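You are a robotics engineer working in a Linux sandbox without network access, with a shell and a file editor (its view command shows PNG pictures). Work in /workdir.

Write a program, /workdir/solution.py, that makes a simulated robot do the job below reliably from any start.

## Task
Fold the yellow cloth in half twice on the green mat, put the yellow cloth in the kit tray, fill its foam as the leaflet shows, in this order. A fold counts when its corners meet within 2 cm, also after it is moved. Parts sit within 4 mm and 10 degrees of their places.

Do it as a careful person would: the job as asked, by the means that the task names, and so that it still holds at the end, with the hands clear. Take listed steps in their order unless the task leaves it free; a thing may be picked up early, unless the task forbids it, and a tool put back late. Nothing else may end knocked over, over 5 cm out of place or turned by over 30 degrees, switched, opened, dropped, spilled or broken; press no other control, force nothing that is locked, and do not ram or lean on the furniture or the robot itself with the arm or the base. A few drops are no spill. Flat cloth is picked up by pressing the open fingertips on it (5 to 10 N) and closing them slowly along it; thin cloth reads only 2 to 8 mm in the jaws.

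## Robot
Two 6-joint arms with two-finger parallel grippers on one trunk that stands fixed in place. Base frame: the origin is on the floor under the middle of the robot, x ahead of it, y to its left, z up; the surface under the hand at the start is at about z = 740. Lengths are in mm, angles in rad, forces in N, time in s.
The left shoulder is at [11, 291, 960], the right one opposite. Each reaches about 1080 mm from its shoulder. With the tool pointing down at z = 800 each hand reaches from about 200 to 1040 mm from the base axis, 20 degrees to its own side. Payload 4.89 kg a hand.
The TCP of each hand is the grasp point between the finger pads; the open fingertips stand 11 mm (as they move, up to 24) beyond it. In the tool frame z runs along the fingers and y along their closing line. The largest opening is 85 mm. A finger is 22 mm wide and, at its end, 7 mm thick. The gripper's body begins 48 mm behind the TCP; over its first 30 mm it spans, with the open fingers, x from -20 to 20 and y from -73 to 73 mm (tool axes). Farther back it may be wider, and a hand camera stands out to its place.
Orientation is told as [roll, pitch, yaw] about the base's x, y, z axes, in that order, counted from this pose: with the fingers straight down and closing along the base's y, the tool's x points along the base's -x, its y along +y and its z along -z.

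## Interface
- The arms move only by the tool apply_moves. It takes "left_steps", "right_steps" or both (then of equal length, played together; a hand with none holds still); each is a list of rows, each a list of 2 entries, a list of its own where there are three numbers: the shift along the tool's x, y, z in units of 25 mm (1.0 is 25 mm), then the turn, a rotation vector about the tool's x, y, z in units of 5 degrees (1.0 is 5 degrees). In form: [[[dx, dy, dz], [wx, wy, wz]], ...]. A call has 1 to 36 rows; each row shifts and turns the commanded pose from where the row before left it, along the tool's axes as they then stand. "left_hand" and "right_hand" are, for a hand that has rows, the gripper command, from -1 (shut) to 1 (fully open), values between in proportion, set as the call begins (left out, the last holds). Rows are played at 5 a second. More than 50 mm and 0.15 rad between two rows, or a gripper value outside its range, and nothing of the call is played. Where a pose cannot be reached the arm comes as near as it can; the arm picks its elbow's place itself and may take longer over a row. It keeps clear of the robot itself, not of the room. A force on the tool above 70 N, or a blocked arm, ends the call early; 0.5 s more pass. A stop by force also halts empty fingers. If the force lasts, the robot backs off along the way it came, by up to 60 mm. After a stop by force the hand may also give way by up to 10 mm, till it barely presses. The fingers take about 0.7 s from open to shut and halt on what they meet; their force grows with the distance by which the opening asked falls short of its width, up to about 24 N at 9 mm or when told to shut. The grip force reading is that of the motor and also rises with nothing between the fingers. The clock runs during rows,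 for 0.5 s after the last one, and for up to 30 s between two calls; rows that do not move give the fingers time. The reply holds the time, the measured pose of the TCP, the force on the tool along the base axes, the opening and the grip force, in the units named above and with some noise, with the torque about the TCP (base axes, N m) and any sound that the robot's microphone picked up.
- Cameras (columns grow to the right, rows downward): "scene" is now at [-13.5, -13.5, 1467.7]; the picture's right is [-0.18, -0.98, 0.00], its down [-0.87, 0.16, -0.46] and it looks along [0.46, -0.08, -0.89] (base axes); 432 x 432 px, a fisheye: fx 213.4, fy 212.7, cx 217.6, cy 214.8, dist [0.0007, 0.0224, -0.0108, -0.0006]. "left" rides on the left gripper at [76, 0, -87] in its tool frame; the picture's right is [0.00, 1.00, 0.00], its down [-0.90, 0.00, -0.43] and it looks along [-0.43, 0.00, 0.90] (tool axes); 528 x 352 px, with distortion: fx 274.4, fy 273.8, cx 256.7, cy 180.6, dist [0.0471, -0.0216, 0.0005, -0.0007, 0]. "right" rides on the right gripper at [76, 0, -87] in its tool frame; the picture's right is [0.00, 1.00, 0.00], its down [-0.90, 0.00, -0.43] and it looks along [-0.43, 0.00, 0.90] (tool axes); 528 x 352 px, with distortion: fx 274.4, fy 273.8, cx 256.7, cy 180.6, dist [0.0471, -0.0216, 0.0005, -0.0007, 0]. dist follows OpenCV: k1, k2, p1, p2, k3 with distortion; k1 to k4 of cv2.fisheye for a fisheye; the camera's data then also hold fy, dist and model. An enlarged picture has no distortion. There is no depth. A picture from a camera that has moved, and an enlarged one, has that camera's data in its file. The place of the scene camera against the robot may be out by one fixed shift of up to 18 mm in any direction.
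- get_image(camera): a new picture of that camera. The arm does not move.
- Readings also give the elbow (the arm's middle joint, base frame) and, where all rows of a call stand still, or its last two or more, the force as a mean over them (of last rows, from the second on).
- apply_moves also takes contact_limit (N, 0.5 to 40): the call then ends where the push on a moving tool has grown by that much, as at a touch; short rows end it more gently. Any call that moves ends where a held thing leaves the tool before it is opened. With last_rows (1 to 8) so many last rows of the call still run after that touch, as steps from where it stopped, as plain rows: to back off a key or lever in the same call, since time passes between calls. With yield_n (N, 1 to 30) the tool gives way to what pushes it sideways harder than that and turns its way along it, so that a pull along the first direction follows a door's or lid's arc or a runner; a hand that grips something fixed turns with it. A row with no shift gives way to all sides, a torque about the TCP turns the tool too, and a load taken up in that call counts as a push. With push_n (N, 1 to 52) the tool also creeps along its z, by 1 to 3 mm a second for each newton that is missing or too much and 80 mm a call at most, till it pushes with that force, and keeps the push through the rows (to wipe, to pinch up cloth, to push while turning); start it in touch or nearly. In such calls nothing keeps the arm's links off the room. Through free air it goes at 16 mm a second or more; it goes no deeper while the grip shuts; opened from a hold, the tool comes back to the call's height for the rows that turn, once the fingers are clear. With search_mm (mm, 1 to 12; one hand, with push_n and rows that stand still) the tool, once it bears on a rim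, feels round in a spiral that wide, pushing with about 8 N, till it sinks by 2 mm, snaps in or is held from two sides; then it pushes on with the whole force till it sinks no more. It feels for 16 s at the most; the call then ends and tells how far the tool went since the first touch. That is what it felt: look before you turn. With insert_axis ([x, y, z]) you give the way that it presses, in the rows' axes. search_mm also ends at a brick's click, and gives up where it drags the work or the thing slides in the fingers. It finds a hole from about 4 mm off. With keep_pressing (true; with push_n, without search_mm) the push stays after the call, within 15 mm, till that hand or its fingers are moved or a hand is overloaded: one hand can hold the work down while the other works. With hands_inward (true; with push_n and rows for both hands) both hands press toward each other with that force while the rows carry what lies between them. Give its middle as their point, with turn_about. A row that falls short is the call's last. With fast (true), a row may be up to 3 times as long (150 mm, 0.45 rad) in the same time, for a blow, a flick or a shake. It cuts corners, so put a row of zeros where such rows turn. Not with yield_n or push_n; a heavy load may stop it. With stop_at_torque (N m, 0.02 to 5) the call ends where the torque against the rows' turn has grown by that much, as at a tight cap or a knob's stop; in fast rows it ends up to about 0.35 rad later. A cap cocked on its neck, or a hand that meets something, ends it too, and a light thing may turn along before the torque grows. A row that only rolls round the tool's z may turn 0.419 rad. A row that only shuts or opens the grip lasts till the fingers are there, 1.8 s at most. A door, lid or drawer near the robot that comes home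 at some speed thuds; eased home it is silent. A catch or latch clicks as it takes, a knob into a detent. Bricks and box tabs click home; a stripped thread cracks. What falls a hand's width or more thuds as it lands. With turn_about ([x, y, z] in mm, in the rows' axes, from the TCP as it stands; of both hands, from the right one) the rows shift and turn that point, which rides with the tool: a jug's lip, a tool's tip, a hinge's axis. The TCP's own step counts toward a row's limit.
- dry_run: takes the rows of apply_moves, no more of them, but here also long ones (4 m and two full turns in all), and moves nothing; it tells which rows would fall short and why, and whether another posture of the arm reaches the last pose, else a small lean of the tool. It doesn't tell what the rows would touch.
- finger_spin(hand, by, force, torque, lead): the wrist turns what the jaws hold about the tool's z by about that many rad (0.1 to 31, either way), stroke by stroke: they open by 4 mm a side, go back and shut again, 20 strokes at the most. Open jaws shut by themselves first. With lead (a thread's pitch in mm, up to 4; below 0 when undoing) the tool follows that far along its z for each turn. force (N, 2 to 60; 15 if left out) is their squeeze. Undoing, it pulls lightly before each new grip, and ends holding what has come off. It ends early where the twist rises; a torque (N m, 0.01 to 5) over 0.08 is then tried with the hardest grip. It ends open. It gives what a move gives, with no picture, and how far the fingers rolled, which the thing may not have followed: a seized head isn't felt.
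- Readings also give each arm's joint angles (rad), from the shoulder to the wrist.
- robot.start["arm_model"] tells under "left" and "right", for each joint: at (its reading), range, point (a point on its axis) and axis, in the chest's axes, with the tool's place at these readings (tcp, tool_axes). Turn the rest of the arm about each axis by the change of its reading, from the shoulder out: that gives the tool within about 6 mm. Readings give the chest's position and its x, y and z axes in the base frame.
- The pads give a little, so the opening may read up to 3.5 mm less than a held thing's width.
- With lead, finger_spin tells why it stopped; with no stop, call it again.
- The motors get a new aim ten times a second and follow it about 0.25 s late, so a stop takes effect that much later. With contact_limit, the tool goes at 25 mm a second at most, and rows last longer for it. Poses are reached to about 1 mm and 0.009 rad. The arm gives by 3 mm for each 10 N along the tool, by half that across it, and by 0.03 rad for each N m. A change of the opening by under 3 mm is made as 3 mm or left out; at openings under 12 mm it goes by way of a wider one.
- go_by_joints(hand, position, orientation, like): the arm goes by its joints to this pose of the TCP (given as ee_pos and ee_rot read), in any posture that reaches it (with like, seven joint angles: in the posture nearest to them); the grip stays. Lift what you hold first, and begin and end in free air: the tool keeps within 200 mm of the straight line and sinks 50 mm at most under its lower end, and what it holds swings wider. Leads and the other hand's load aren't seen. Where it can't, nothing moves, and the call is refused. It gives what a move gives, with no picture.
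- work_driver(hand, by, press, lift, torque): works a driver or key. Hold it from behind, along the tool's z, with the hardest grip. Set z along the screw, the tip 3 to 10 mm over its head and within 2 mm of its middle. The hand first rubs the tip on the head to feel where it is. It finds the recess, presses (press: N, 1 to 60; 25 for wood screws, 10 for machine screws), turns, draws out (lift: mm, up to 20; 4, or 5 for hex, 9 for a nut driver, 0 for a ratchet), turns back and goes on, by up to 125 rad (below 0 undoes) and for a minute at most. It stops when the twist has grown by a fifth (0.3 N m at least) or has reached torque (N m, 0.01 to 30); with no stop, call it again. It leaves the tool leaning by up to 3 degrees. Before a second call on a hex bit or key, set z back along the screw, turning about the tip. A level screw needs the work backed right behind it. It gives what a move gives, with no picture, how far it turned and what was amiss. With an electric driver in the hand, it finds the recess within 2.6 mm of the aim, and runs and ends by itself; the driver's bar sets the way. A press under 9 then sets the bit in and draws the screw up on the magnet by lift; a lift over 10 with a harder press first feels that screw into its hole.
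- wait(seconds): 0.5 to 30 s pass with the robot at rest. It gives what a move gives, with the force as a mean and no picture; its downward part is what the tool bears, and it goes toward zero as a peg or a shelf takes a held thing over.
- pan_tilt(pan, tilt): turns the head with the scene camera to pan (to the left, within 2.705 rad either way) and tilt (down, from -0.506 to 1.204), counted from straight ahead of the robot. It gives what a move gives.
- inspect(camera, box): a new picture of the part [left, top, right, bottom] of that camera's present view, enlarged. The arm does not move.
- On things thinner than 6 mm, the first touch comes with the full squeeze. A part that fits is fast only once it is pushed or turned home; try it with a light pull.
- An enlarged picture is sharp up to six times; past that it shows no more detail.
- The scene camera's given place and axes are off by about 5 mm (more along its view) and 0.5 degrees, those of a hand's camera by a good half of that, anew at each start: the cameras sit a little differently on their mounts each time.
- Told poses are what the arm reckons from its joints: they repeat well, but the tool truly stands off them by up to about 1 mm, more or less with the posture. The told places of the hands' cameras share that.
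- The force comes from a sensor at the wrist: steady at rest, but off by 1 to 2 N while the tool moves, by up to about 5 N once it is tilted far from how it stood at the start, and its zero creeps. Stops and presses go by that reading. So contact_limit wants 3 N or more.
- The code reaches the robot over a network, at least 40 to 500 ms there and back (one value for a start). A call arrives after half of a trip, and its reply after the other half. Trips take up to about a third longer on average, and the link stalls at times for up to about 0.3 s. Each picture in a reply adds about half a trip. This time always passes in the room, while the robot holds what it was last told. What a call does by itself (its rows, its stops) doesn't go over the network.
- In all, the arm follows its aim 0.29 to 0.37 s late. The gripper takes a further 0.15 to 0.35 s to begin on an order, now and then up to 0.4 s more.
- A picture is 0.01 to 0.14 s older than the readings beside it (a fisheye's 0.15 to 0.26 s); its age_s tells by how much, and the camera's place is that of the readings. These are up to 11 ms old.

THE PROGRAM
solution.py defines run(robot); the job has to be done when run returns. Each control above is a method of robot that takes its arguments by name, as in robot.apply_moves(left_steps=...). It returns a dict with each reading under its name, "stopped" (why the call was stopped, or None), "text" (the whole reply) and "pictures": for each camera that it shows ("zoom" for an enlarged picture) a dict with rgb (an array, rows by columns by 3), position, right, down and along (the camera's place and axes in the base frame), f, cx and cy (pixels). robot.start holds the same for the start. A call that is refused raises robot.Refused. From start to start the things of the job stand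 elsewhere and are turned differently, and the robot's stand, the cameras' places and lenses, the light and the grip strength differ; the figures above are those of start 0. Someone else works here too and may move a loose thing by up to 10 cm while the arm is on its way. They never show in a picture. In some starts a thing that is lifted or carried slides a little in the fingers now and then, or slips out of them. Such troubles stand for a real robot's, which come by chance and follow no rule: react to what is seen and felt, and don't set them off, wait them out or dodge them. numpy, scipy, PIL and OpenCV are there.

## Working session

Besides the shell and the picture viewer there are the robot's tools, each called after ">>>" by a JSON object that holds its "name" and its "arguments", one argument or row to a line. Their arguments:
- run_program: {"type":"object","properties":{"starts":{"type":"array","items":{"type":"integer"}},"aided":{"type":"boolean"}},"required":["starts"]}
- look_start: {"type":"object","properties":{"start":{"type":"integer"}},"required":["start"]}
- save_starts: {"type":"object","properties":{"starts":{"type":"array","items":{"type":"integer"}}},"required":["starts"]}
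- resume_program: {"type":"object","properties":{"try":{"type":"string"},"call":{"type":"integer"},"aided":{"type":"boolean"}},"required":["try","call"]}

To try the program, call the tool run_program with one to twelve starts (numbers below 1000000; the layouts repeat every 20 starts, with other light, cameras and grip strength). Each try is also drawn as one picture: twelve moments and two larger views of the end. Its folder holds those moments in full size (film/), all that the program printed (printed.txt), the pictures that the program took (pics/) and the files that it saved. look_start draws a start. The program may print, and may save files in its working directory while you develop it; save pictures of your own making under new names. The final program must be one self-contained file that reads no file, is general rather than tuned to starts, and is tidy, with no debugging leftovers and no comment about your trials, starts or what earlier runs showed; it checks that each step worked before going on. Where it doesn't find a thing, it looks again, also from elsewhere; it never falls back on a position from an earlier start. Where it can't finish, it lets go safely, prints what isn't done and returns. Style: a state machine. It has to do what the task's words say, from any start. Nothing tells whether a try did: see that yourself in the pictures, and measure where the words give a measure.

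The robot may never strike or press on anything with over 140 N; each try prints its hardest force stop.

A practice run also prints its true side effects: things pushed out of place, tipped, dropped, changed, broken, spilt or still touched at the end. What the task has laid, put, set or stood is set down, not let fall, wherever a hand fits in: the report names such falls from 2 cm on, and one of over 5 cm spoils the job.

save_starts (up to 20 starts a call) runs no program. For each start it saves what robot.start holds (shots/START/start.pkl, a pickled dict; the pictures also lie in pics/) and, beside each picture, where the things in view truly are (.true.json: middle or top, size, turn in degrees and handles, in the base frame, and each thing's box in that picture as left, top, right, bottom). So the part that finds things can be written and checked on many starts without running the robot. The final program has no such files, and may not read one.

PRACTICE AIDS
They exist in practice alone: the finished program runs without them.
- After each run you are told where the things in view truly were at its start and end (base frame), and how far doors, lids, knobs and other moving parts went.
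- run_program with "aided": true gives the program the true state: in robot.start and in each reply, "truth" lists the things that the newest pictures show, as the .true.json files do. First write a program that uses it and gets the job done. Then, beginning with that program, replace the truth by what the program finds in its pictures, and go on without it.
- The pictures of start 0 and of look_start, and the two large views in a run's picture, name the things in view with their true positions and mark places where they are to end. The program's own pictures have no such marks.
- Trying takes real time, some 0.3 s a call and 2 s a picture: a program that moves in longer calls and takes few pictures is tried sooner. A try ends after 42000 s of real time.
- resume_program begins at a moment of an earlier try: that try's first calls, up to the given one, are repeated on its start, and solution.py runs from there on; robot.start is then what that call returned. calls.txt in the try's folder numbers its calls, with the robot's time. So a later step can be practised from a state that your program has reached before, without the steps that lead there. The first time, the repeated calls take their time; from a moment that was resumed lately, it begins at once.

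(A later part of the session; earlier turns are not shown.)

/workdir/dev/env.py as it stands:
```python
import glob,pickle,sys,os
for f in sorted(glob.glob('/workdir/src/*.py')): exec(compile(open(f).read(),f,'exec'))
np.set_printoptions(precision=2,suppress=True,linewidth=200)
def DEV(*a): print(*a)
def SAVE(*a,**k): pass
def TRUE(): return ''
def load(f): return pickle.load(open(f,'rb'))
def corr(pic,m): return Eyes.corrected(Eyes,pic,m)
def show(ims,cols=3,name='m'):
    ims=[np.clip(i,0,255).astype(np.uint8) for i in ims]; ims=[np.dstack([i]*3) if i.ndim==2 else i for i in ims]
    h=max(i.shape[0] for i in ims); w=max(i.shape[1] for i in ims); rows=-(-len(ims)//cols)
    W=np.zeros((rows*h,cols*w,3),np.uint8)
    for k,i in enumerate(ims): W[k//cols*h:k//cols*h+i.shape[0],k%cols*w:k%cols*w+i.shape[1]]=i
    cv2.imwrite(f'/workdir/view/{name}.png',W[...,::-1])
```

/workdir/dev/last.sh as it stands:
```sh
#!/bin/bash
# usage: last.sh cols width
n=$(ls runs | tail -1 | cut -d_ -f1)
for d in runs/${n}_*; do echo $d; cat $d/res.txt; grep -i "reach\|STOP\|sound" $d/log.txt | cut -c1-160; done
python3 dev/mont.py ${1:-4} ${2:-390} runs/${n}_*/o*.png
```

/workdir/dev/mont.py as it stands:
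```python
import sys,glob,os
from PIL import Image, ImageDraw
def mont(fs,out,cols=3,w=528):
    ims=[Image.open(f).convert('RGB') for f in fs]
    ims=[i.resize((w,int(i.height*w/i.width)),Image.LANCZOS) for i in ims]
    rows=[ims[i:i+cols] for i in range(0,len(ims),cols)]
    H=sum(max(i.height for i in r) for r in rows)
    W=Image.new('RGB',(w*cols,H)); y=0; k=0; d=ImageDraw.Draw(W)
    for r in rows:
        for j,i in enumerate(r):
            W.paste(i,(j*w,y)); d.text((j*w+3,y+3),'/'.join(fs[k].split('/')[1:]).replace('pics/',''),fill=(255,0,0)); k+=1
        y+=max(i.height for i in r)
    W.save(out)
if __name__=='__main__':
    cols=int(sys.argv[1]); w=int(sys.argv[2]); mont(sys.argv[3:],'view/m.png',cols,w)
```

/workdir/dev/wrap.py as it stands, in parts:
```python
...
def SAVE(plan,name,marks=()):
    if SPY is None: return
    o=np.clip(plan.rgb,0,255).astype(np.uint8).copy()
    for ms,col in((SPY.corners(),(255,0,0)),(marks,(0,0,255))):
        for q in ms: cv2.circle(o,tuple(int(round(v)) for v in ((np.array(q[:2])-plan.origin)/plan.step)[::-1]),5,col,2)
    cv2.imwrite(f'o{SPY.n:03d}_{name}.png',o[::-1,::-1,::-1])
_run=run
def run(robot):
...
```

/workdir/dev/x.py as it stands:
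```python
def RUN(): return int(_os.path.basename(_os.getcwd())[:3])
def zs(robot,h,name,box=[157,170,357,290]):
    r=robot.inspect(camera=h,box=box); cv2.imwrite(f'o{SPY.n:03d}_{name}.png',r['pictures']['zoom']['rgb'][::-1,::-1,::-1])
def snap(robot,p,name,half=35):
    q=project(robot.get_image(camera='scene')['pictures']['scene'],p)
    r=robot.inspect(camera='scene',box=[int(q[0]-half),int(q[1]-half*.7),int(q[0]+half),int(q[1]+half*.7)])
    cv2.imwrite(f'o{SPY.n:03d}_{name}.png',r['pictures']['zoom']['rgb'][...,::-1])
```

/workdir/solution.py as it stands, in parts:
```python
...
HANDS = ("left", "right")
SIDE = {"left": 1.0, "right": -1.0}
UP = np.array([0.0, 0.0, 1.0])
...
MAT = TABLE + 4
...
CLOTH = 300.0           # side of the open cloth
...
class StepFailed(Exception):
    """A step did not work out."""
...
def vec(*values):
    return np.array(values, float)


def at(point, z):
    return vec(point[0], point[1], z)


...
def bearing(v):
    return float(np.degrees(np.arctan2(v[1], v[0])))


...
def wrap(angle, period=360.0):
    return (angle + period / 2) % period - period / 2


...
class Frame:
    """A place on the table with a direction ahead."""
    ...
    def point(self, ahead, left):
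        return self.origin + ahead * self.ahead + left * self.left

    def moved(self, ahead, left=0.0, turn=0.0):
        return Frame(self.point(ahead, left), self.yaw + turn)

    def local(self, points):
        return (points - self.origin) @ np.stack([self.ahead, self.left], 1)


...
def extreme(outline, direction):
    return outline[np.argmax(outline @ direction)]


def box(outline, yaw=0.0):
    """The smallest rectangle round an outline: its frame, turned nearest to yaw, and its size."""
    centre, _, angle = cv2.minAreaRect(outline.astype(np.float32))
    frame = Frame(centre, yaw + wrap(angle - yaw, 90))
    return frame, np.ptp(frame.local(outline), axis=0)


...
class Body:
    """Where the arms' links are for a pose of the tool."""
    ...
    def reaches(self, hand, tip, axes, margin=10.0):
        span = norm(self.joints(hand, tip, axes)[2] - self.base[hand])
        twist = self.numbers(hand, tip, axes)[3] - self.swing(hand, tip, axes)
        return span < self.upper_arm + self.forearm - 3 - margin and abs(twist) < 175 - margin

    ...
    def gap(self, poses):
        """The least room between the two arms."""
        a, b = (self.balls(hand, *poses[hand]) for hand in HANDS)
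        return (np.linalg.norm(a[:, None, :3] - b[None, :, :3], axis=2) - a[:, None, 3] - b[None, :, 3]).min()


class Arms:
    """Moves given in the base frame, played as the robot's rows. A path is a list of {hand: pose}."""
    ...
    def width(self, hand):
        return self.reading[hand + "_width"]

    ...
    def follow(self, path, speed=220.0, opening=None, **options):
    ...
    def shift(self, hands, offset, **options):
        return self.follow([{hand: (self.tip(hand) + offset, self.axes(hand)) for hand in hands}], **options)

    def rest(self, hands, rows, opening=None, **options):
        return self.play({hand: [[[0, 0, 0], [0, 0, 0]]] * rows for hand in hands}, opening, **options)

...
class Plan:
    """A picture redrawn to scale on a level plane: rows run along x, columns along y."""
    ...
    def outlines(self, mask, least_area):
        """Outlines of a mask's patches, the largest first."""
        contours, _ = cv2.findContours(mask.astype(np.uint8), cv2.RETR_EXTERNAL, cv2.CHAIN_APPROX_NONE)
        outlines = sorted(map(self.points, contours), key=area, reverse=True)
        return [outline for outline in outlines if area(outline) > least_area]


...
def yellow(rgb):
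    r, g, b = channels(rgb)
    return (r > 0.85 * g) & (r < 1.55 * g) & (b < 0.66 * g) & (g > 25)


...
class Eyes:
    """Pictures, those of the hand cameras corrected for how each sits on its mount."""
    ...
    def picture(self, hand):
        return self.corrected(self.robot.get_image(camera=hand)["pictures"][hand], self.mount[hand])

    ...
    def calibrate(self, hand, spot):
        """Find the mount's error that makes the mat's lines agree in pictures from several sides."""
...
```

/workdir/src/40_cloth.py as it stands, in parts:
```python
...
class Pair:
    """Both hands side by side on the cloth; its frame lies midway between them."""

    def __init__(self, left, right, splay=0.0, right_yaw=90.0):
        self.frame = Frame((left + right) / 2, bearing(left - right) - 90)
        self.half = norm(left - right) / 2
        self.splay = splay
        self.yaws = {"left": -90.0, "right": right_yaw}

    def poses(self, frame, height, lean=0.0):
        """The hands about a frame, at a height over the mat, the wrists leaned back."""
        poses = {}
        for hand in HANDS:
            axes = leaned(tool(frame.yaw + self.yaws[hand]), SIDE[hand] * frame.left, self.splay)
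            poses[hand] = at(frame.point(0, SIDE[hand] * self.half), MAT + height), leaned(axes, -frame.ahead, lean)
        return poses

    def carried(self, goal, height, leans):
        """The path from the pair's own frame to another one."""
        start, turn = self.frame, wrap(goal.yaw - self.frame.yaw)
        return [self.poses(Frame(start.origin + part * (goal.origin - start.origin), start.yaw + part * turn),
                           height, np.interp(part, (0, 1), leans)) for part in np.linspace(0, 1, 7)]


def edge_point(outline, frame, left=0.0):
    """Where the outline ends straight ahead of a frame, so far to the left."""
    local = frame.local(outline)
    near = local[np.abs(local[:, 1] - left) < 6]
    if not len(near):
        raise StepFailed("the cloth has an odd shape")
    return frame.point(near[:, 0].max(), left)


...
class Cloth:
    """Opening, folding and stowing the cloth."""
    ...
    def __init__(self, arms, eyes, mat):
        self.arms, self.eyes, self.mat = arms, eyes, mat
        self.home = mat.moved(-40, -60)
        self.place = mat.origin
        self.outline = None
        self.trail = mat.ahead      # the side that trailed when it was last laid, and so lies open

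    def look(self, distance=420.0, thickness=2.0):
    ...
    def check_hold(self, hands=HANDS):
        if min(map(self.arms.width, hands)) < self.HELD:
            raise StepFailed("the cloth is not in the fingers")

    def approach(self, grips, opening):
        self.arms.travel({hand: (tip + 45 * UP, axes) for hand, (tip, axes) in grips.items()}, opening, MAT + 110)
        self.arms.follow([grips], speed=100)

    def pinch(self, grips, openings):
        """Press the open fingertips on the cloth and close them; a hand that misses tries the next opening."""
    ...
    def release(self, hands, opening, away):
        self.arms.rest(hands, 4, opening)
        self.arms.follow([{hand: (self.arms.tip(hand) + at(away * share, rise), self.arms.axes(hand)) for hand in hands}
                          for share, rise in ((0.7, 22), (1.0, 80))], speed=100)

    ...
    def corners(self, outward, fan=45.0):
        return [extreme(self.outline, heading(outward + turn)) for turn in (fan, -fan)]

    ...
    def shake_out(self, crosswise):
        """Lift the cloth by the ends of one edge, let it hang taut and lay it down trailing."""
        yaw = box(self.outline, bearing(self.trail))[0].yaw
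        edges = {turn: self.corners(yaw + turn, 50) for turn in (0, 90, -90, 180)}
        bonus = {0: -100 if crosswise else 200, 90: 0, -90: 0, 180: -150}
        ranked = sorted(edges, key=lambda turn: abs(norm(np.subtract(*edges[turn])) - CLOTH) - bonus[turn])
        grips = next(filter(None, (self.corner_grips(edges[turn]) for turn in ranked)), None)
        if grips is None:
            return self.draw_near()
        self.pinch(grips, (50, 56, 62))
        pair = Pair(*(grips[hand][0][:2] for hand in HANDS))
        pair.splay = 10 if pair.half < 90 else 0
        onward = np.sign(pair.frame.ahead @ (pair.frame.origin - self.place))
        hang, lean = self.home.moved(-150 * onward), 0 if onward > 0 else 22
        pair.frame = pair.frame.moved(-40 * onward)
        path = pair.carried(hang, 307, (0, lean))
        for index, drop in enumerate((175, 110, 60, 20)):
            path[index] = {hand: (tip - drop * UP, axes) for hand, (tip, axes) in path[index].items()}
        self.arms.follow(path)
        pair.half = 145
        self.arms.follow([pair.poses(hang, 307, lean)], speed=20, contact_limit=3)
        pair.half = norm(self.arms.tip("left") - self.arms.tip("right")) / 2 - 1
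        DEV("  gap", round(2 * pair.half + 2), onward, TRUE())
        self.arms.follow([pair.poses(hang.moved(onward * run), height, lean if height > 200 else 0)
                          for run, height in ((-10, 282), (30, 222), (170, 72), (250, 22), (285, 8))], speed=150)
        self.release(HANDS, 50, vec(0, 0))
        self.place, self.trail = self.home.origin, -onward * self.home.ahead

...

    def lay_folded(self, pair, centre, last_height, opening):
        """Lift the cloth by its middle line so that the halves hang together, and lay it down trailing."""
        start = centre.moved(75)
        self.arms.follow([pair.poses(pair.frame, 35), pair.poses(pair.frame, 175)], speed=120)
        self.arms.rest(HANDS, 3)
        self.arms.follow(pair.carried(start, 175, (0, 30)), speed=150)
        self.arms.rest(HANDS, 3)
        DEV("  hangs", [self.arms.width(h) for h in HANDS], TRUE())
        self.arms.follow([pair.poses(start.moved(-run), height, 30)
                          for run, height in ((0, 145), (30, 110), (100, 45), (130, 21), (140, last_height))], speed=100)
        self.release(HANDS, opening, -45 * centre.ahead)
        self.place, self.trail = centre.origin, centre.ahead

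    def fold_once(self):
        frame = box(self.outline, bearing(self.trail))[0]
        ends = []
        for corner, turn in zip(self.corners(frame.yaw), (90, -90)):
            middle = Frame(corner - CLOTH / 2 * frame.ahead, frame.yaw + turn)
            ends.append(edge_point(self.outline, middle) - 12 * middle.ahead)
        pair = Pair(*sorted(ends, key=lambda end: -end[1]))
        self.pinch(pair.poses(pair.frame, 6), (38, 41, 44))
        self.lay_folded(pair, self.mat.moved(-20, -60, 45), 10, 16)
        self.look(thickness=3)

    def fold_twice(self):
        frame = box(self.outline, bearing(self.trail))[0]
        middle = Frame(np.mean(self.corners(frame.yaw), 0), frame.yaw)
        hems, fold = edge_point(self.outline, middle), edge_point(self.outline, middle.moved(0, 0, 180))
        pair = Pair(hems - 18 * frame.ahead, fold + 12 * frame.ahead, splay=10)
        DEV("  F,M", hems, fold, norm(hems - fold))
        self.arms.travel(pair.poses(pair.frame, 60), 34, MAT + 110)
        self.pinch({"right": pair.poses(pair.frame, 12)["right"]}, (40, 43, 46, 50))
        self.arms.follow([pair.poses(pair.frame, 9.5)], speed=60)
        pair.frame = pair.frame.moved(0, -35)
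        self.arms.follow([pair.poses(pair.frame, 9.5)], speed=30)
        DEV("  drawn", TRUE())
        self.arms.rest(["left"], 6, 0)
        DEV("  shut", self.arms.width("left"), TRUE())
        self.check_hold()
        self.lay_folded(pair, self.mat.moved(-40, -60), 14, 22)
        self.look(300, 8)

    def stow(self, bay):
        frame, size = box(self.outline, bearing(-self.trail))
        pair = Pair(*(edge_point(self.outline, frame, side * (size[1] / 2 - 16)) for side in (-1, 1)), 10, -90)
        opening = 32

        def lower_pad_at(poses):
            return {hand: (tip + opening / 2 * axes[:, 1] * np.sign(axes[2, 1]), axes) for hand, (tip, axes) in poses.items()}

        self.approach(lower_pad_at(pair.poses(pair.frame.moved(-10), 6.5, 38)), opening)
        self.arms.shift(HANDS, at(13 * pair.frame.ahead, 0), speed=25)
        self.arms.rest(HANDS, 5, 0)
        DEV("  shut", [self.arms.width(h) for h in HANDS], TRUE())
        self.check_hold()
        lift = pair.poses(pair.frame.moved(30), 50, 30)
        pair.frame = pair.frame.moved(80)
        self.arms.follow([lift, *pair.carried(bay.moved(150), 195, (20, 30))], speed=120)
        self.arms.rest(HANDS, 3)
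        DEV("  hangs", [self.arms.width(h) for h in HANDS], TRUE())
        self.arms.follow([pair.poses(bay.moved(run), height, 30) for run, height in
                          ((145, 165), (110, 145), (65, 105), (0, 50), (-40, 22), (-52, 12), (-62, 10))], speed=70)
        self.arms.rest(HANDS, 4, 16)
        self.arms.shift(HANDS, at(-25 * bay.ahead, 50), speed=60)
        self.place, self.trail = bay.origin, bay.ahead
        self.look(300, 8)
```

```bash
cd /workdir && cp src/40_cloth.py dev/cloth_v1.txt && python3 - <<'E'
p='src/40_cloth.py'; s=open(p).read()
s=s.replace('''    def __init__(self, left, right, splay=0.0, right_yaw=90.0):''','''    def __init__(self, left, right, splay=0.0, yaws=(-90.0, 90.0)):''')
s=s.replace('''self.yaws = {"left": -90.0, "right": right_yaw}''','''self.yaws = dict(zip(HANDS, yaws))''')
a=s.index('    def carried('); b=s.index('def edge_point')
s=s[:a]+'''    def toward(self, goal, share):
        """A frame part of the way from the pair's own to another one."""
        start = self.frame
        return Frame(start.origin + share * (goal.origin - start.origin), start.yaw + share * wrap(goal.yaw - start.yaw))

    def carried(self, goal, heights, leans):
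        """The path to another frame, with the heights and leans spread evenly along it."""
        return [self.poses(self.toward(goal, share), *(np.interp(share, np.linspace(0, 1, len(values)), values)
                                                       for values in (heights, leans))) for share in np.linspace(0, 1, 9)]


'''+s[b:]
s=s.replace('''        path = pair.carried(hang, 307, (0, lean))
        for index, drop in enumerate((175, 110, 60, 20)):
            path[index] = {hand: (tip - drop * UP, axes) for hand, (tip, axes) in path[index].items()}
        self.arms.follow(path)
''','''        self.arms.follow(pair.carried(hang, (130, 230, 290, 307), (0, lean)))
''')
a=s.index('    def lay_folded('); b=s.index('    def stow(')
s=s[:a]+'''    def fold_once(self):
        """Lift the cloth by its middle line so that the halves hang together, and lay it down trailing."""
        frame = box(self.outline, bearing(self.trail))[0]
        ends = []
        for corner, turn in zip(self.corners(frame.yaw), (90, -90)):
            middle = Frame(corner - CLOTH / 2 * frame.ahead, frame.yaw + turn)
            ends.append(edge_point(self.outline, middle) - 12 * middle.ahead)
        pair = Pair(*sorted(ends, key=lambda end: -end[1]), yaws=(90, 90))
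        goal = self.mat.moved(-40, np.clip(self.mat.local(vec(0, 0))[1], -150, 150), -90)
        self.pinch(pair.poses(pair.frame, 6), (38, 41, 44))
        self.arms.follow([pair.poses(pair.frame, 175)], speed=120)
        self.arms.follow(pair.carried(goal.moved(75), (175,), (0, 30)), speed=150)
        self.arms.rest(HANDS, 3)
        DEV("  hangs", [self.arms.width(h) for h in HANDS], TRUE())
        self.arms.follow([pair.poses(goal.moved(ahead), height, 30)
                          for ahead, height in ((75, 145), (45, 110), (-25, 45), (-55, 21), (-65, 10))], speed=100)
        self.release(HANDS, 16, -45 * goal.ahead)
        self.place, self.trail = goal.origin, goal.ahead
        self.look(thickness=3)

    def ends(self, frame, size, inset):
        """Two points on the outline ahead of a frame, so far in from its left and right."""
        return [edge_point(self.outline, frame, side * (size[1] / 2 - inset)) for side in (1, -1)]

    def fold_twice(self):
        """Push the far end up into an arch of both layers, take it and carry it over to the near end."""
        frame, size = box(self.outline, self.mat.yaw)
        pair = Pair(*self.ends(frame, size, 15), splay=6)
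        goal = Pair(*self.ends(frame.moved(0, 0, 180), size, 15)[::-1]).frame
        DEV("  ends", pair.frame.origin, pair.frame.yaw, goal.origin, goal.yaw, pair.half)
        self.approach(pair.poses(pair.frame.moved(-19), 8, -8), 46)
        self.arms.rest(HANDS, 6, push_n=5)
        self.arms.shift(HANDS, at(-12 * pair.frame.ahead, 0), speed=10, push_n=4)
        SHOT("arch")
        self.arms.rest(HANDS, 6, 0, push_n=4)
        SHOT("shut")
        DEV("  shut", [self.arms.width(h) for h in HANDS], TRUE())
        self.check_hold()
        self.arms.follow([pair.poses(pair.toward(goal, run / CLOTH), height, lean) for run, height, lean in
                          ((34, 15, -8), (60, 45, 0), (150, 112, 10), (230, 62, 25), (262, 24, 30), (268, 15, 30))], speed=90)
        SHOT("over")
        DEV("  over", [self.arms.width(h) for h in HANDS], TRUE())
        self.arms.rest(HANDS, 4, 20)
        SHOT("open")
        self.arms.shift(HANDS, at(-50 * goal.ahead, 0), speed=40)
        DEV("  swept", TRUE())
        self.place, self.trail = goal.point(CLOTH / 4, 0), -goal.ahead
        self.look(300, 8)

'''+s[b:]
open(p,'w').write(s)
p='dev/wrap.py'; s=open(p).read()
s=s.replace('''_run=run''','''SHOTS=[]
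def SHOT(name):
    for h in SHOTS:
        r=SPY.inspect(camera=h,box=[137,160,377,310]); cv2.imwrite(f'o{SPY.n:03d}_{name}.png',r['pictures']['zoom']['rgb'][::-1,::-1,::-1])
_run=run''')
open(p,'w').write(s)
E
cat >> dev/x.py <<'E'
def setup(robot,src=None):
    import glob
    a=Arms(robot); a.reading=robot.wait(seconds=0.5); e=Eyes(robot,a); s=int(_os.getcwd().split('start')[-1])
    f=sorted(glob.glob(f'/workdir/runs/*_start{s}/mount.pkl'))
    if f: e.mount=_pickle.load(open(f[-1],'rb'))
    robot.get_image(camera='scene'); bay=vec(*SPY.truth['kit tray_top']['top'][:2])
    c=Cloth(a,e,Frame(bay+[95,370],0)); c.place=vec(*SPY.truth['yellow cloth']['centre'][:2])
    return a,e,c,Frame(bay,0),s
E
cat > dev/h2.py <<'E'
def run(robot):
    a,e,c,bay,s=setup(robot); SHOTS[:]=HANDS
    c.trail=vec({7:1,3:-1,5:-1}[s],0); c.look(); c.fold_once(); c.fold_twice()
E
grep gap runs/035_start3/res.txt | tail -1; cat runs/034_start7/res.txt; ls runs/*/mount.pkl; cat src/*.py dev/x.py dev/h2.py dev/wrap.py > solution.py; cat > /tmp/a.py <<'E'
exec(open('dev/env.py').read())
B=Body(load('shots/0/start.pkl'))
for sp in (2,3,4,6):
  p=Pair(vec(0,61),vec(0,-61),sp); print(sp,[round(B.gap(p.poses(Frame((x,20),0),z,l))) for x,z,l in((866,8,-8),(735,112,10),(615,15,30),(465,15,30))],[B.reaches(h,*p.poses(Frame((866,y),0),110,-8)[h],0) for h in HANDS for y in (0,30)])
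E
python3 /tmp/a.py
```

```text
103   gap 280 1.0 [[540,-20,813],[540,-26,1033],[543,265,1041],[534,265,817]] top 1066 sp 365
4 [818.5 133.5] [857.  160.3] [775.0, 130.0, 744.0] [765.0, 146.0, 757.0]
16 calibrate right [0.67, 0.17, -2.39, -0.21, 0.11, -0.18] 244 232 0.188
28 calibrate left [-3.08, 0.08, 7.59, 0.03, 0.18, -0.19] 218 205 0.15
runs/034_start0/mount.pkl
runs/035_start1/mount.pkl
runs/035_start2/mount.pkl
runs/035_start3/mount.pkl
runs/035_start4/mount.pkl
runs/035_start5/mount.pkl
runs/035_start6/mount.pkl
2 [23, 23, 23, 23] [False, np.True_, False, False]
3 [30, 30, 30, 30] [False, np.True_, False, False]
4 [37, 37, 37, 37] [False, np.True_, False, False]
6 [50, 50, 50, 50] [np.True_, np.True_, np.True_, False]
```

```bash
cd /workdir && python3 -c "
import pickle,numpy as np
pickle.dump({'right':np.array([0.67, 0.17, -2.39, -0.21, 0.11, -0.18]),'left':np.array([-3.08, 0.08, 7.59, 0.03, 0.18, -0.19])},open('runs/034_start7/mount.pkl','wb'))"
sed -i 's/self.mat.moved(-40, np.clip(self.mat.local(vec(0, 0))\[1\], -150, 150), -90)/self.mat.moved(-46, np.clip(self.mat.local(vec(0, 0))[1], -156, 156), -90)/' src/40_cloth.py; cat src/*.py dev/x.py dev/h2.py dev/wrap.py > solution.py
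```

```text
(no output)
```

>>> {"name": "resume_program", "arguments": {
  "try": "010_start7",
  "call": 62,
  "aided": true
}}

```text
start 7: the program ran to its end; ended at 229 s after 39 calls; force stops 0; side effects: none; picture: runs/038_start7/film.png
truly, at the start (base frame, mm): yellow cloth middle [765.0, 146.0, 757.0], its own corners [[730.0, 194.0, 753.0], [685.0, 139.0, 745.0], [878.0, 97.0, 745.0], [870.0, 256.0, 746.0]], 40% lying open; green mat top [775.0, 130.0, 744.0], turned 90.0 degrees; kit tray top [680.0, -240.0, 744.0], turned -90.0 degrees; blue spray bottle middle [670.0, -499.0, 789.0], turned -94.0 degrees; red primer bottle middle [824.0, -427.0, 774.0], turned 78.0 degrees; green wax tube middle [504.0, -442.0, 780.0], turned 160.0 degrees; pocket squeegee middle [609.0, -395.0, 789.0], turned -90.0 degrees; felt block middle [756.0, -433.0, 770.0], turned 24.0 degrees; kit tray middle [730.0, -240.0, 755.0], turned -90.0 degrees
truly, at the end (base frame, mm): yellow cloth middle [652.0, -3.0, 749.0], its own corners [[576.0, -63.0, 759.0], [597.0, -79.0, 746.0], [596.0, -78.0, 748.0], [578.0, -68.0, 758.0]], 27% lying open; green mat top [775.0, 130.0, 744.0], turned 90.0 degrees; kit tray top [680.0, -240.0, 744.0], turned -90.0 degrees; blue spray bottle middle [670.0, -499.0, 789.0], turned -94.0 degrees; red primer bottle middle [824.0, -427.0, 774.0], turned 78.0 degrees; green wax tube middle [504.0, -442.0, 780.0], turned 160.0 degrees; pocket squeegee middle [609.0, -395.0, 789.0], turned -90.0 degrees; felt block middle [756.0, -433.0, 770.0], turned 24.0 degrees; kit tray middle [730.0, -240.0, 755.0], turned -90.0 degrees
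```

```bash
cd /workdir && dev/last.sh 4 380
```

```text
runs/038_start7
5 look 79788 [270. 307.] -0.90460205078125 [[615,218,746],[613,-80,745],[853,-80,745],[855,217,745]] top 760 sp 383
11   pinch 38 {'left': 2.9, 'right': 2.3}
14   hangs [2.9, 2.3] [[880,-78,786],[583,-86,792],[579,-87,791],[876,-78,790]] top 931 sp 301
20 look 44347 [302. 153.] 0.2068430781364441 [[880,-67,746],[583,-70,747],[581,-68,748],[878,-69,747]] top 753 sp 299
20   ends [881.    2.8] -0.0007803354027089426 [581.    1.7] -0.9340958294768598 61.3
29   shut [8.8, 3.6] [[852,-65,744],[597,-78,748],[597,-78,750],[852,-64,754]] top 769 sp 255
32   over [8.8, 3.6] [[627,-59,760],[597,-79,746],[596,-78,748],[610,-65,766]] top 779 sp 39
36   swept [[576,-63,759],[597,-79,746],[596,-78,748],[578,-68,758]] top 764 sp 29
39 look 22654 [158. 156.] 0.0 [[576,-63,759],[597,-79,746],[596,-78,748],[578,-68,758]] top 764 sp 29
```

View /workdir/view/m.png

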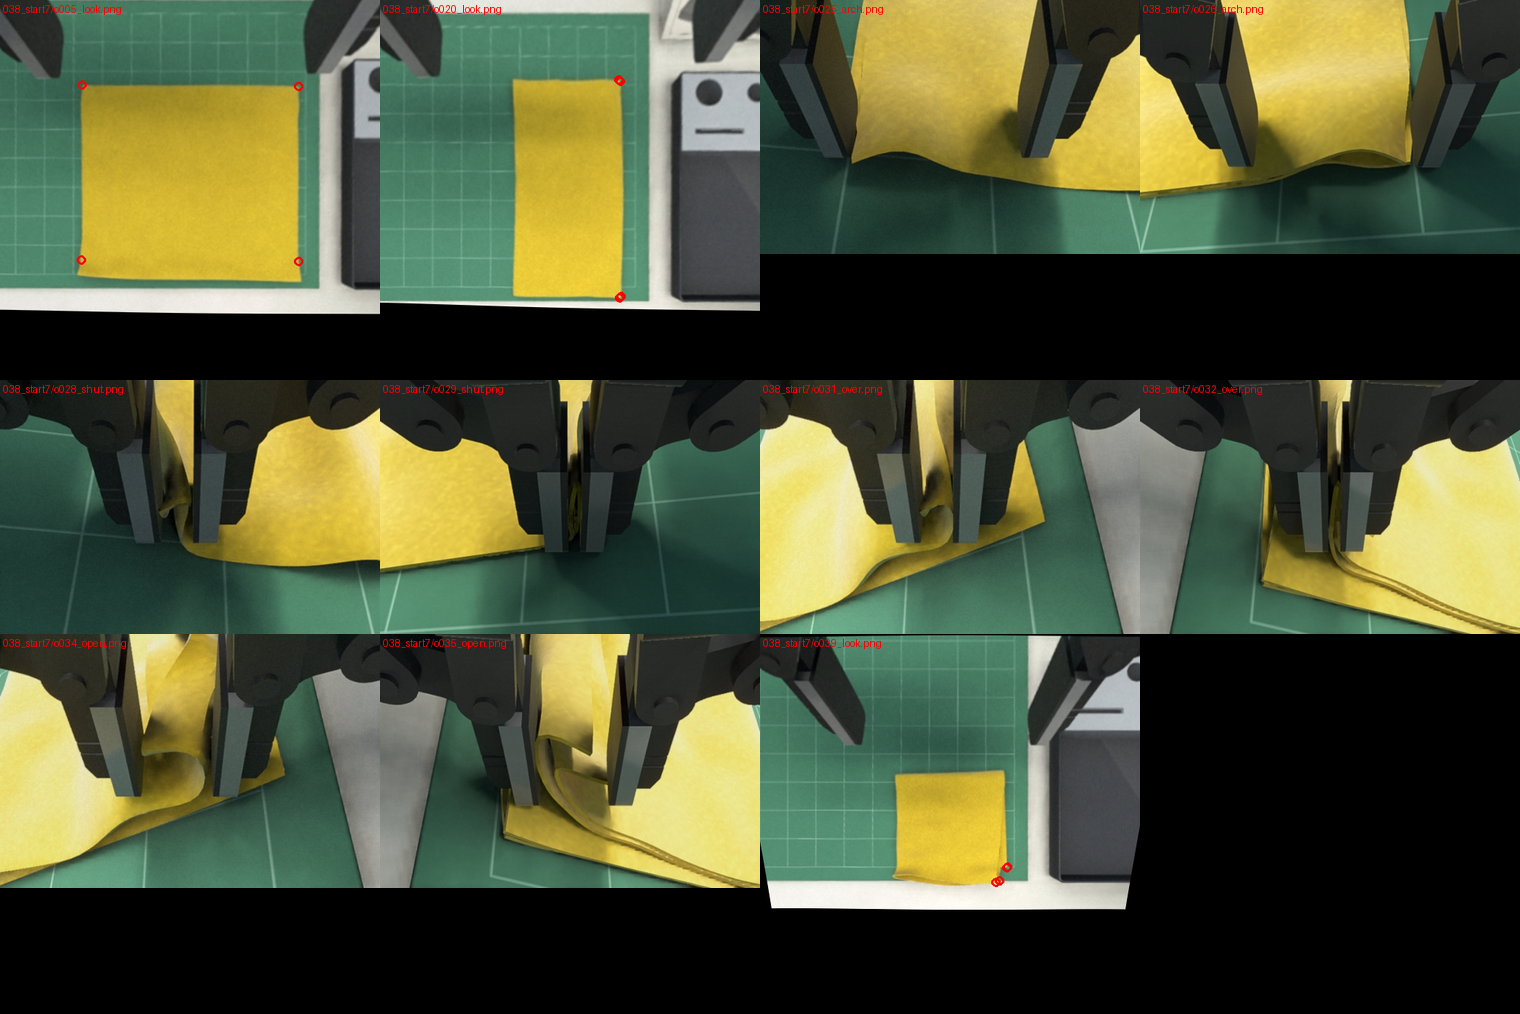

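```bash
cd /workdir
python3 - <<'E'
p='src/40_cloth.py'; s=open(p).read()
a=s.index('    def fold_twice(')
s=s[:a]+'''    def corner_below(self, hand, end):
        """The corner on a hand's side of the cloth's near end, seen while the hand carries the far end."""
        plan = Plan(self.eyes.picture(hand), end.point(0, SIDE[hand] * CLOTH / 4), 55, MAT + 3, 0.5)
        for outline in plan.outlines(yellow(plan.rgb), 400):
            SAVE(plan, "corner", [extreme(outline, SIDE[hand] * end.left - end.ahead)])
            return extreme(outline, SIDE[hand] * end.left - end.ahead)
        raise StepFailed("the cloth has moved during the fold")

    def fold_twice(self):
        """Push the far end up into an arch of both layers, take it and carry it over to the near end."""
        frame, size = box(self.outline, self.mat.yaw)
        pair = Pair(*self.ends(frame, size, 15), splay=6)
        goal = frame.moved(-size[0] / 2)
        self.approach(pair.poses(pair.frame.moved(-19), 8, -8), 46)
        self.arms.rest(HANDS, 6, push_n=5)
        self.arms.shift(HANDS, at(-12 * pair.frame.ahead, 0), speed=10, push_n=4)
        self.arms.rest(HANDS, 6, 0, push_n=4)
        DEV("  shut", [self.arms.width(h) for h in HANDS], TRUE())
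        self.check_hold()
        self.arms.follow([pair.poses(pair.toward(goal, run / CLOTH), height, lean) for run, height, lean in
                          ((34, 15, -8), (60, 45, 0), (150, 112, 10), (215, 72, 20))], speed=90)
        self.arms.rest(HANDS, 1)
        fold, hems = (self.corner_below(hand, goal) for hand in HANDS)
        goal = Frame(hems, bearing(fold - hems) - 90).moved(0, pair.half + 12)
        DEV("  goal", fold, hems, goal.yaw, TRUE())
        self.arms.follow([pair.poses(goal.moved(ahead), height, 30) for ahead, height in ((42, 26), (36, 15))], speed=90)
        self.arms.rest(HANDS, 4, 20)
        SHOT("open")
        self.arms.shift(HANDS, at(-50 * goal.ahead, 0), speed=40)
        self.place, self.trail = goal.point(CLOTH / 4, 0), -goal.ahead
        self.look(300, 8)

    def stow(self, bay):
        """Take the folded cloth by the ends of its fold and draw it over the foam into the tray."""
        pair = Pair(*self.ends(*box(self.outline, self.mat.yaw), 16), splay=10, yaws=(-90, -90))
        opening = 32
        self.approach({hand: (tip + opening / 2 * axes[:, 1] * np.sign(axes[2, 1]), axes)
                       for hand, (tip, axes) in pair.poses(pair.frame.moved(10), 6.5, -38).items()}, opening)
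        self.arms.shift(HANDS, at(-13 * pair.frame.ahead, 0), speed=25)
        self.arms.rest(HANDS, 5, 0)
        DEV("  shut", [self.arms.width(h) for h in HANDS], TRUE())
        self.check_hold()
        lift = pair.poses(pair.frame.moved(-30), 50, -30)
        pair.frame = pair.frame.moved(-80)
        self.arms.follow([lift, *pair.carried(bay.moved(150), (195,), (-10, 30))], speed=120)
        self.arms.rest(HANDS, 3)
        DEV("  hangs", [self.arms.width(h) for h in HANDS], TRUE())
        self.arms.follow([pair.poses(bay.moved(ahead), height, 30) for ahead, height in
                          ((145, 165), (110, 145), (65, 105), (0, 50), (-40, 22), (-52, 12), (-62, 10))], speed=70)
        self.arms.rest(HANDS, 4, 16)
        self.arms.shift(HANDS, at(-25 * bay.ahead, 50), speed=60)
        self.place, self.trail = bay.origin, bay.ahead
        self.look(300, 8)


'''
open(p,'w').write(s)
E
cat > dev/h2.py <<'E'
def run(robot):
    a,e,c,bay,s=setup(robot); SHOTS[:]=['right']
    c.trail=vec({7:1,1:1,3:-1,5:-1}[s],0); c.look(); c.fold_once()
    if not e.mount['right'].any(): e.calibrate('right',c.mat.point(-90,40))
    _pickle.dump(e.mount,open('mount.pkl','wb'))
    c.fold_twice(); c.stow(bay)
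E
cat src/*.py dev/x.py dev/h2.py dev/wrap.py > solution.py
```

```text
(no output)
```

>>> {"name": "resume_program", "arguments": {
  "try": "010_start7",
  "call": 62,
  "aided": true
}}

```text
start 7: the program crashed; ended at 241 s after 40 calls; force stops 0; side effects: microfibre is still touched; picture: runs/039_start7/film.png
truly, at the start (base frame, mm): yellow cloth middle [765.0, 146.0, 757.0], its own corners [[730.0, 194.0, 753.0], [685.0, 139.0, 745.0], [878.0, 97.0, 745.0], [870.0, 256.0, 746.0]], 40% lying open; green mat top [775.0, 130.0, 744.0], turned 90.0 degrees; kit tray top [680.0, -240.0, 744.0], turned -90.0 degrees; blue spray bottle middle [670.0, -499.0, 789.0], turned -94.0 degrees; red primer bottle middle [824.0, -427.0, 774.0], turned 78.0 degrees; green wax tube middle [504.0, -442.0, 780.0], turned 160.0 degrees; pocket squeegee middle [609.0, -395.0, 789.0], turned -90.0 degrees; felt block middle [756.0, -433.0, 770.0], turned 24.0 degrees; kit tray middle [730.0, -240.0, 755.0], turned -90.0 degrees
truly, at the end (base frame, mm): yellow cloth middle [654.0, 0.0, 750.0], its own corners [[583.0, -60.0, 749.0], [595.0, -70.0, 748.0], [597.0, -69.0, 749.0], [576.0, -59.0, 761.0]], 26% lying open; green mat top [775.0, 130.0, 744.0], turned 90.0 degrees; kit tray top [680.0, -240.0, 744.0], turned -90.0 degrees; kit tray middle [730.0, -240.0, 755.0], turned -90.0 degrees; cleaning kit leaflet middle [1034.0, -335.0, 873.0], turned -90.0 degrees
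Traceback (most recent call last):
  File "solution.py", line 781, in run
    _run(SPY)
    ~~~~^^^^^
  File "solution.py", line 723, in run
    c.fold_twice(); c.stow(bay)
                    ~~~~~~^^^^^
  File "solution.py", line 689, in stow
    self.check_hold()
    ~~~~~~~~~~~~~~~^^
  File "solution.py", line 523, in check_hold
    raise StepFailed("the cloth is not in the fingers")
<run_path>.StepFailed: the cloth is not in the fingers
```

>>> {"name": "resume_program", "arguments": {
  "try": "035_start5",
  "call": 106,
  "aided": true
}}

```text
start 5: the program crashed; ended at 267 s after 24 calls; force stops 0; side effects: none; picture: runs/040_start5/film.png
truly, at the start (base frame, mm): yellow cloth middle [641.0, 194.0, 760.0], its own corners [[595.0, 226.0, 758.0], [568.0, 159.0, 745.0], [759.0, 144.0, 745.0], [742.0, 298.0, 747.0]], 32% lying open; green mat top [675.0, 180.0, 744.0], turned 90.0 degrees; kit tray top [580.0, -190.0, 744.0], turned -90.0 degrees; blue spray bottle middle [681.0, -410.0, 789.0], turned -118.0 degrees; red primer bottle middle [617.0, -355.0, 774.0], turned 105.0 degrees; green wax tube middle [765.0, -371.0, 780.0], turned 141.0 degrees; pocket squeegee middle [509.0, -345.0, 789.0], turned -90.0 degrees; felt block middle [578.0, -460.0, 770.0], turned -22.0 degrees; kit tray middle [630.0, -190.0, 755.0], turned -90.0 degrees
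truly, at the end (base frame, mm): yellow cloth middle [631.0, 26.0, 746.0], its own corners [[484.0, -41.0, 749.0], [487.0, -41.0, 750.0], [777.0, -38.0, 758.0], [779.0, -37.0, 757.0]], 51% lying open; green mat top [675.0, 180.0, 744.0], turned 90.0 degrees; kit tray top [580.0, -190.0, 744.0], turned -90.0 degrees; blue spray bottle middle [681.0, -410.0, 789.0], turned -118.0 degrees; red primer bottle middle [617.0, -355.0, 774.0], turned 105.0 degrees; green wax tube middle [765.0, -371.0, 780.0], turned 141.0 degrees; pocket squeegee middle [509.0, -345.0, 789.0], turned -90.0 degrees; felt block middle [578.0, -460.0, 770.0], turned -22.0 degrees; brush middle [530.0, 745.0, 749.0], turned -96.0 degrees; wax tin middle [430.0, 735.0, 748.0], turned -100.0 degrees; kit tray middle [630.0, -190.0, 755.0], turned -90.0 degrees
Traceback (most recent call last):
  File "solution.py", line 781, in run
    _run(SPY)
    ~~~~^^^^^
  File "solution.py", line 721, in run
    if not e.mount['right'].any(): e.calibrate('right',c.mat.point(-90,40))
                                   ~~~~~~~~~~~^^^^^^^^^^^^^^^^^^^^^^^^^^^^^
  File "solution.py", line 403, in calibrate
    self.arms.travel({**self.arms.PARK, hand: pose}, 0, MAT + 110 if views else CLEAR)
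    ~~~~~~~~~~~~~~~~^^^^^^^^^^^^^^^^^^^^^^^^^^^^^^^^^^^^^^^^^^^^^^^^^^^^^^^^^^^^^^^^^^
  File "solution.py", line 274, in travel
    self.follow(path, opening=opening)
    ~~~~~~~~~~~^^^^^^^^^^^^^^^^^^^^^^^
  File "solution.py", line 254, in follow
    return self.play(rows, opening, **options)
           ~~~~~~~~~^^^^^^^^^^^^^^^^^^^^^^^^^^
  File "solution.py", line 237, in play
    raise StepFailed("a pose is out of reach")
<run_path>.StepFailed: a pose is out of reach
```

```bash
cd /workdir && cat runs/0{39,40}*/res.txt; python3 dev/mont.py 7 270 runs/0{39,40}*/o*.png
```

```text
5 look 79641 [270. 307.] 0.0 [[615,218,746],[613,-80,745],[853,-80,745],[855,217,745]] top 760 sp 383
11   pinch 38 {'left': 2.9, 'right': 2.9}
14   hangs [2.9, 2.9] [[879,-79,787],[583,-86,791],[579,-87,790],[876,-79,792]] top 930 sp 300
20 look 44415 [301. 153.] 0.0 [[879,-68,746],[582,-68,748],[580,-69,750],[877,-69,747]] top 753 sp 299
25   shut [3.1, 3.1] [[864,-63,745],[595,-70,749],[597,-68,750],[850,-61,756]] top 771 sp 269
29   goal [599.5  79. ] [593.5 -69. ] -2.3 [[680,-61,809],[595,-70,749],[597,-68,749],[663,-61,825]] top 839 sp 104
36 look 22693 [162. 151.] -2.5 [[581,-56,750],[595,-70,748],[597,-68,749],[576,-60,761]] top 766 sp 25
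40   shut [0.0, 3.1] [[583,-60,749],[595,-70,748],[597,-69,749],[576,-59,761]] top 772 sp 26
5 look 77436 [267. 305.] 1.8 [[544,-27,746],[776,-16,749],[795,273,745],[542,267,745]] top 771 sp 391
11   pinch 38 {'left': 2.6, 'right': 2.9}
14   hangs [2.6, 2.9] [[484,-52,786],[488,-55,793],[781,-63,797],[777,-68,792]] top 930 sp 297
20 look 44313 [303. 151.] 0.3951369822025299 [[484,-41,749],[487,-41,750],[777,-38,758],[779,-37,757]] top 758 sp 295
```

View /workdir/view/m.png

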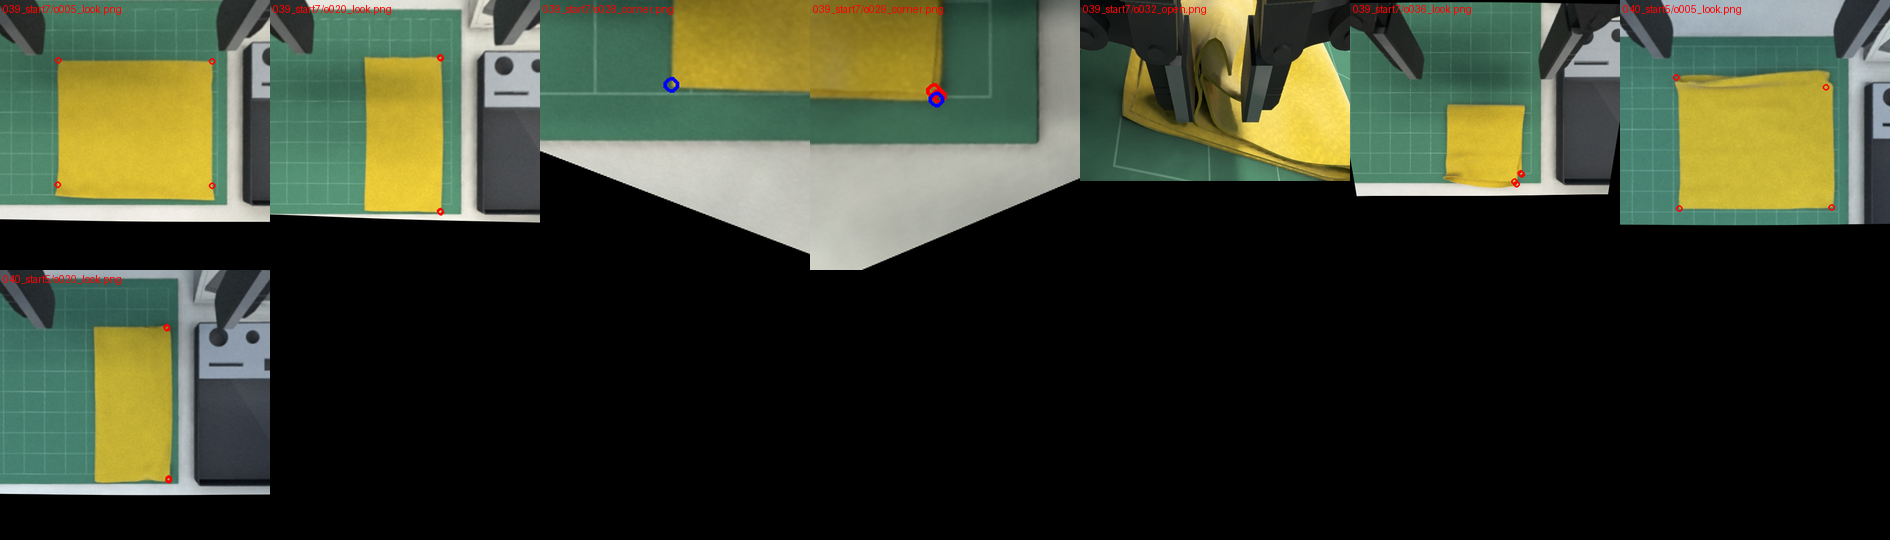

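```bash
cd /workdir && cat > dev/h3.py <<'E'
def run(robot):
    a,e,c,bay,s=setup(robot); SHOTS[:]=HANDS; k=RUN()-41
    c.look(300,8)
    pair=Pair(*c.ends(*box(c.outline,0),14),splay=6); op,lean,z,moves=[(32,38,6.5,[(13,0)]),(40,25,5,[(14,0),(8,5)])][k]
    c.approach({hand:(tip+op/2*axes[:,1]*np.sign(axes[2,1]),axes) for hand,(tip,axes) in pair.poses(pair.frame.moved(10),z,-lean).items()},op)
    SHOT('before')
    for d,up in moves: a.shift(HANDS,at(-d*pair.frame.ahead,up),speed=25); SHOT('in')
    a.rest(HANDS,5,14); SHOT('half')
    a.rest(HANDS,5,0); SHOT('shut'); DEV([a.width(h) for h in HANDS],TRUE())
    a.follow([pair.poses(pair.frame.moved(-30),50,-25),pair.poses(pair.frame.moved(-80),175,0)],speed=120); a.rest(HANDS,3); SHOT('up'); DEV([a.width(h) for h in HANDS],TRUE())
E
cat src/*.py dev/x.py dev/h3.py dev/wrap.py > solution.py
```

```text
(no output)
```

>>> {"name": "resume_program", "arguments": {
  "try": "039_start7",
  "call": 98,
  "aided": true
}}

```text
start 7: the program ran to its end; ended at 259 s after 22 calls; force stops 0; side effects: microfibre is still touched; picture: runs/041_start7/film.png
truly, at the start (base frame, mm): yellow cloth middle [765.0, 146.0, 757.0], its own corners [[730.0, 194.0, 753.0], [685.0, 139.0, 745.0], [878.0, 97.0, 745.0], [870.0, 256.0, 746.0]], 40% lying open; green mat top [775.0, 130.0, 744.0], turned 90.0 degrees; kit tray top [680.0, -240.0, 744.0], turned -90.0 degrees; blue spray bottle middle [670.0, -499.0, 789.0], turned -94.0 degrees; red primer bottle middle [824.0, -427.0, 774.0], turned 78.0 degrees; green wax tube middle [504.0, -442.0, 780.0], turned 160.0 degrees; pocket squeegee middle [609.0, -395.0, 789.0], turned -90.0 degrees; felt block middle [756.0, -433.0, 770.0], turned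 24.0 degrees; kit tray middle [730.0, -240.0, 755.0], turned -90.0 degrees
truly, at the end (base frame, mm): yellow cloth middle [655.0, -35.0, 833.0], its own corners [[627.0, -81.0, 790.0], [668.0, -87.0, 790.0], [669.0, -89.0, 792.0], [635.0, -98.0, 777.0]], 11% lying open; green mat top [775.0, 130.0, 744.0], turned 90.0 degrees; kit tray top [680.0, -240.0, 744.0], turned -90.0 degrees; blue spray bottle middle [670.0, -499.0, 789.0], turned -94.0 degrees; red primer bottle middle [824.0, -427.0, 774.0], turned 78.0 degrees; green wax tube middle [504.0, -442.0, 780.0], turned 160.0 degrees; pocket squeegee middle [609.0, -395.0, 789.0], turned -90.0 degrees; felt block middle [756.0, -433.0, 770.0], turned 24.0 degrees; kit tray middle [730.0, -240.0, 755.0], turned -90.0 degrees
```

>>> {"name": "resume_program", "arguments": {
  "try": "039_start7",
  "call": 98,
  "aided": true
}}

```text
start 7: the program ran to its end; ended at 263 s after 25 calls; force stops 0; side effects: microfibre is still touched; picture: runs/042_start7/film.png
truly, at the start (base frame, mm): yellow cloth middle [765.0, 146.0, 757.0], its own corners [[730.0, 194.0, 753.0], [685.0, 139.0, 745.0], [878.0, 97.0, 745.0], [870.0, 256.0, 746.0]], 40% lying open; green mat top [775.0, 130.0, 744.0], turned 90.0 degrees; kit tray top [680.0, -240.0, 744.0], turned -90.0 degrees; blue spray bottle middle [670.0, -499.0, 789.0], turned -94.0 degrees; red primer bottle middle [824.0, -427.0, 774.0], turned 78.0 degrees; green wax tube middle [504.0, -442.0, 780.0], turned 160.0 degrees; pocket squeegee middle [609.0, -395.0, 789.0], turned -90.0 degrees; felt block middle [756.0, -433.0, 770.0], turned 24.0 degrees; kit tray middle [730.0, -240.0, 755.0], turned -90.0 degrees
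truly, at the end (base frame, mm): yellow cloth middle [650.0, -3.0, 853.0], its own corners [[635.0, -58.0, 794.0], [654.0, -78.0, 788.0], [659.0, -74.0, 775.0], [629.0, -55.0, 789.0]], 9% lying open; green mat top [775.0, 130.0, 744.0], turned 90.0 degrees; kit tray top [680.0, -240.0, 744.0], turned -90.0 degrees; blue spray bottle middle [670.0, -499.0, 789.0], turned -94.0 degrees; red primer bottle middle [824.0, -427.0, 774.0], turned 78.0 degrees; green wax tube middle [504.0, -442.0, 780.0], turned 160.0 degrees; pocket squeegee middle [609.0, -395.0, 789.0], turned -90.0 degrees; felt block middle [756.0, -433.0, 770.0], turned 24.0 degrees; kit tray middle [730.0, -240.0, 755.0], turned -90.0 degrees
```

```bash
cd /workdir && cat runs/04{1,2}*/res.txt; python3 dev/mont.py 6 300 $(ls runs/04{1,2}*/o*.png | grep -v look)
```

```text
5 look 22743 [163. 151.] -2.6 [[581,-56,750],[595,-70,748],[597,-68,749],[576,-60,761]] top 766 sp 25
18 [0.0, 2.9] [[583,-60,749],[595,-70,748],[597,-69,749],[576,-59,761]] top 772 sp 26
22 [0.0, 2.9] [[627,-82,790],[667,-88,790],[669,-89,792],[635,-98,777]] top 929 sp 43
5 look 22744 [162. 151.] -2.6 [[581,-56,750],[595,-70,748],[597,-68,749],[576,-60,761]] top 766 sp 25
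21 [1.6, 3.6] [[581,-56,750],[594,-71,748],[597,-69,748],[576,-60,761]] top 776 sp 26
25 [1.6, 3.6] [[635,-58,794],[654,-78,788],[659,-74,776],[629,-55,789]] top 934 sp 38
```

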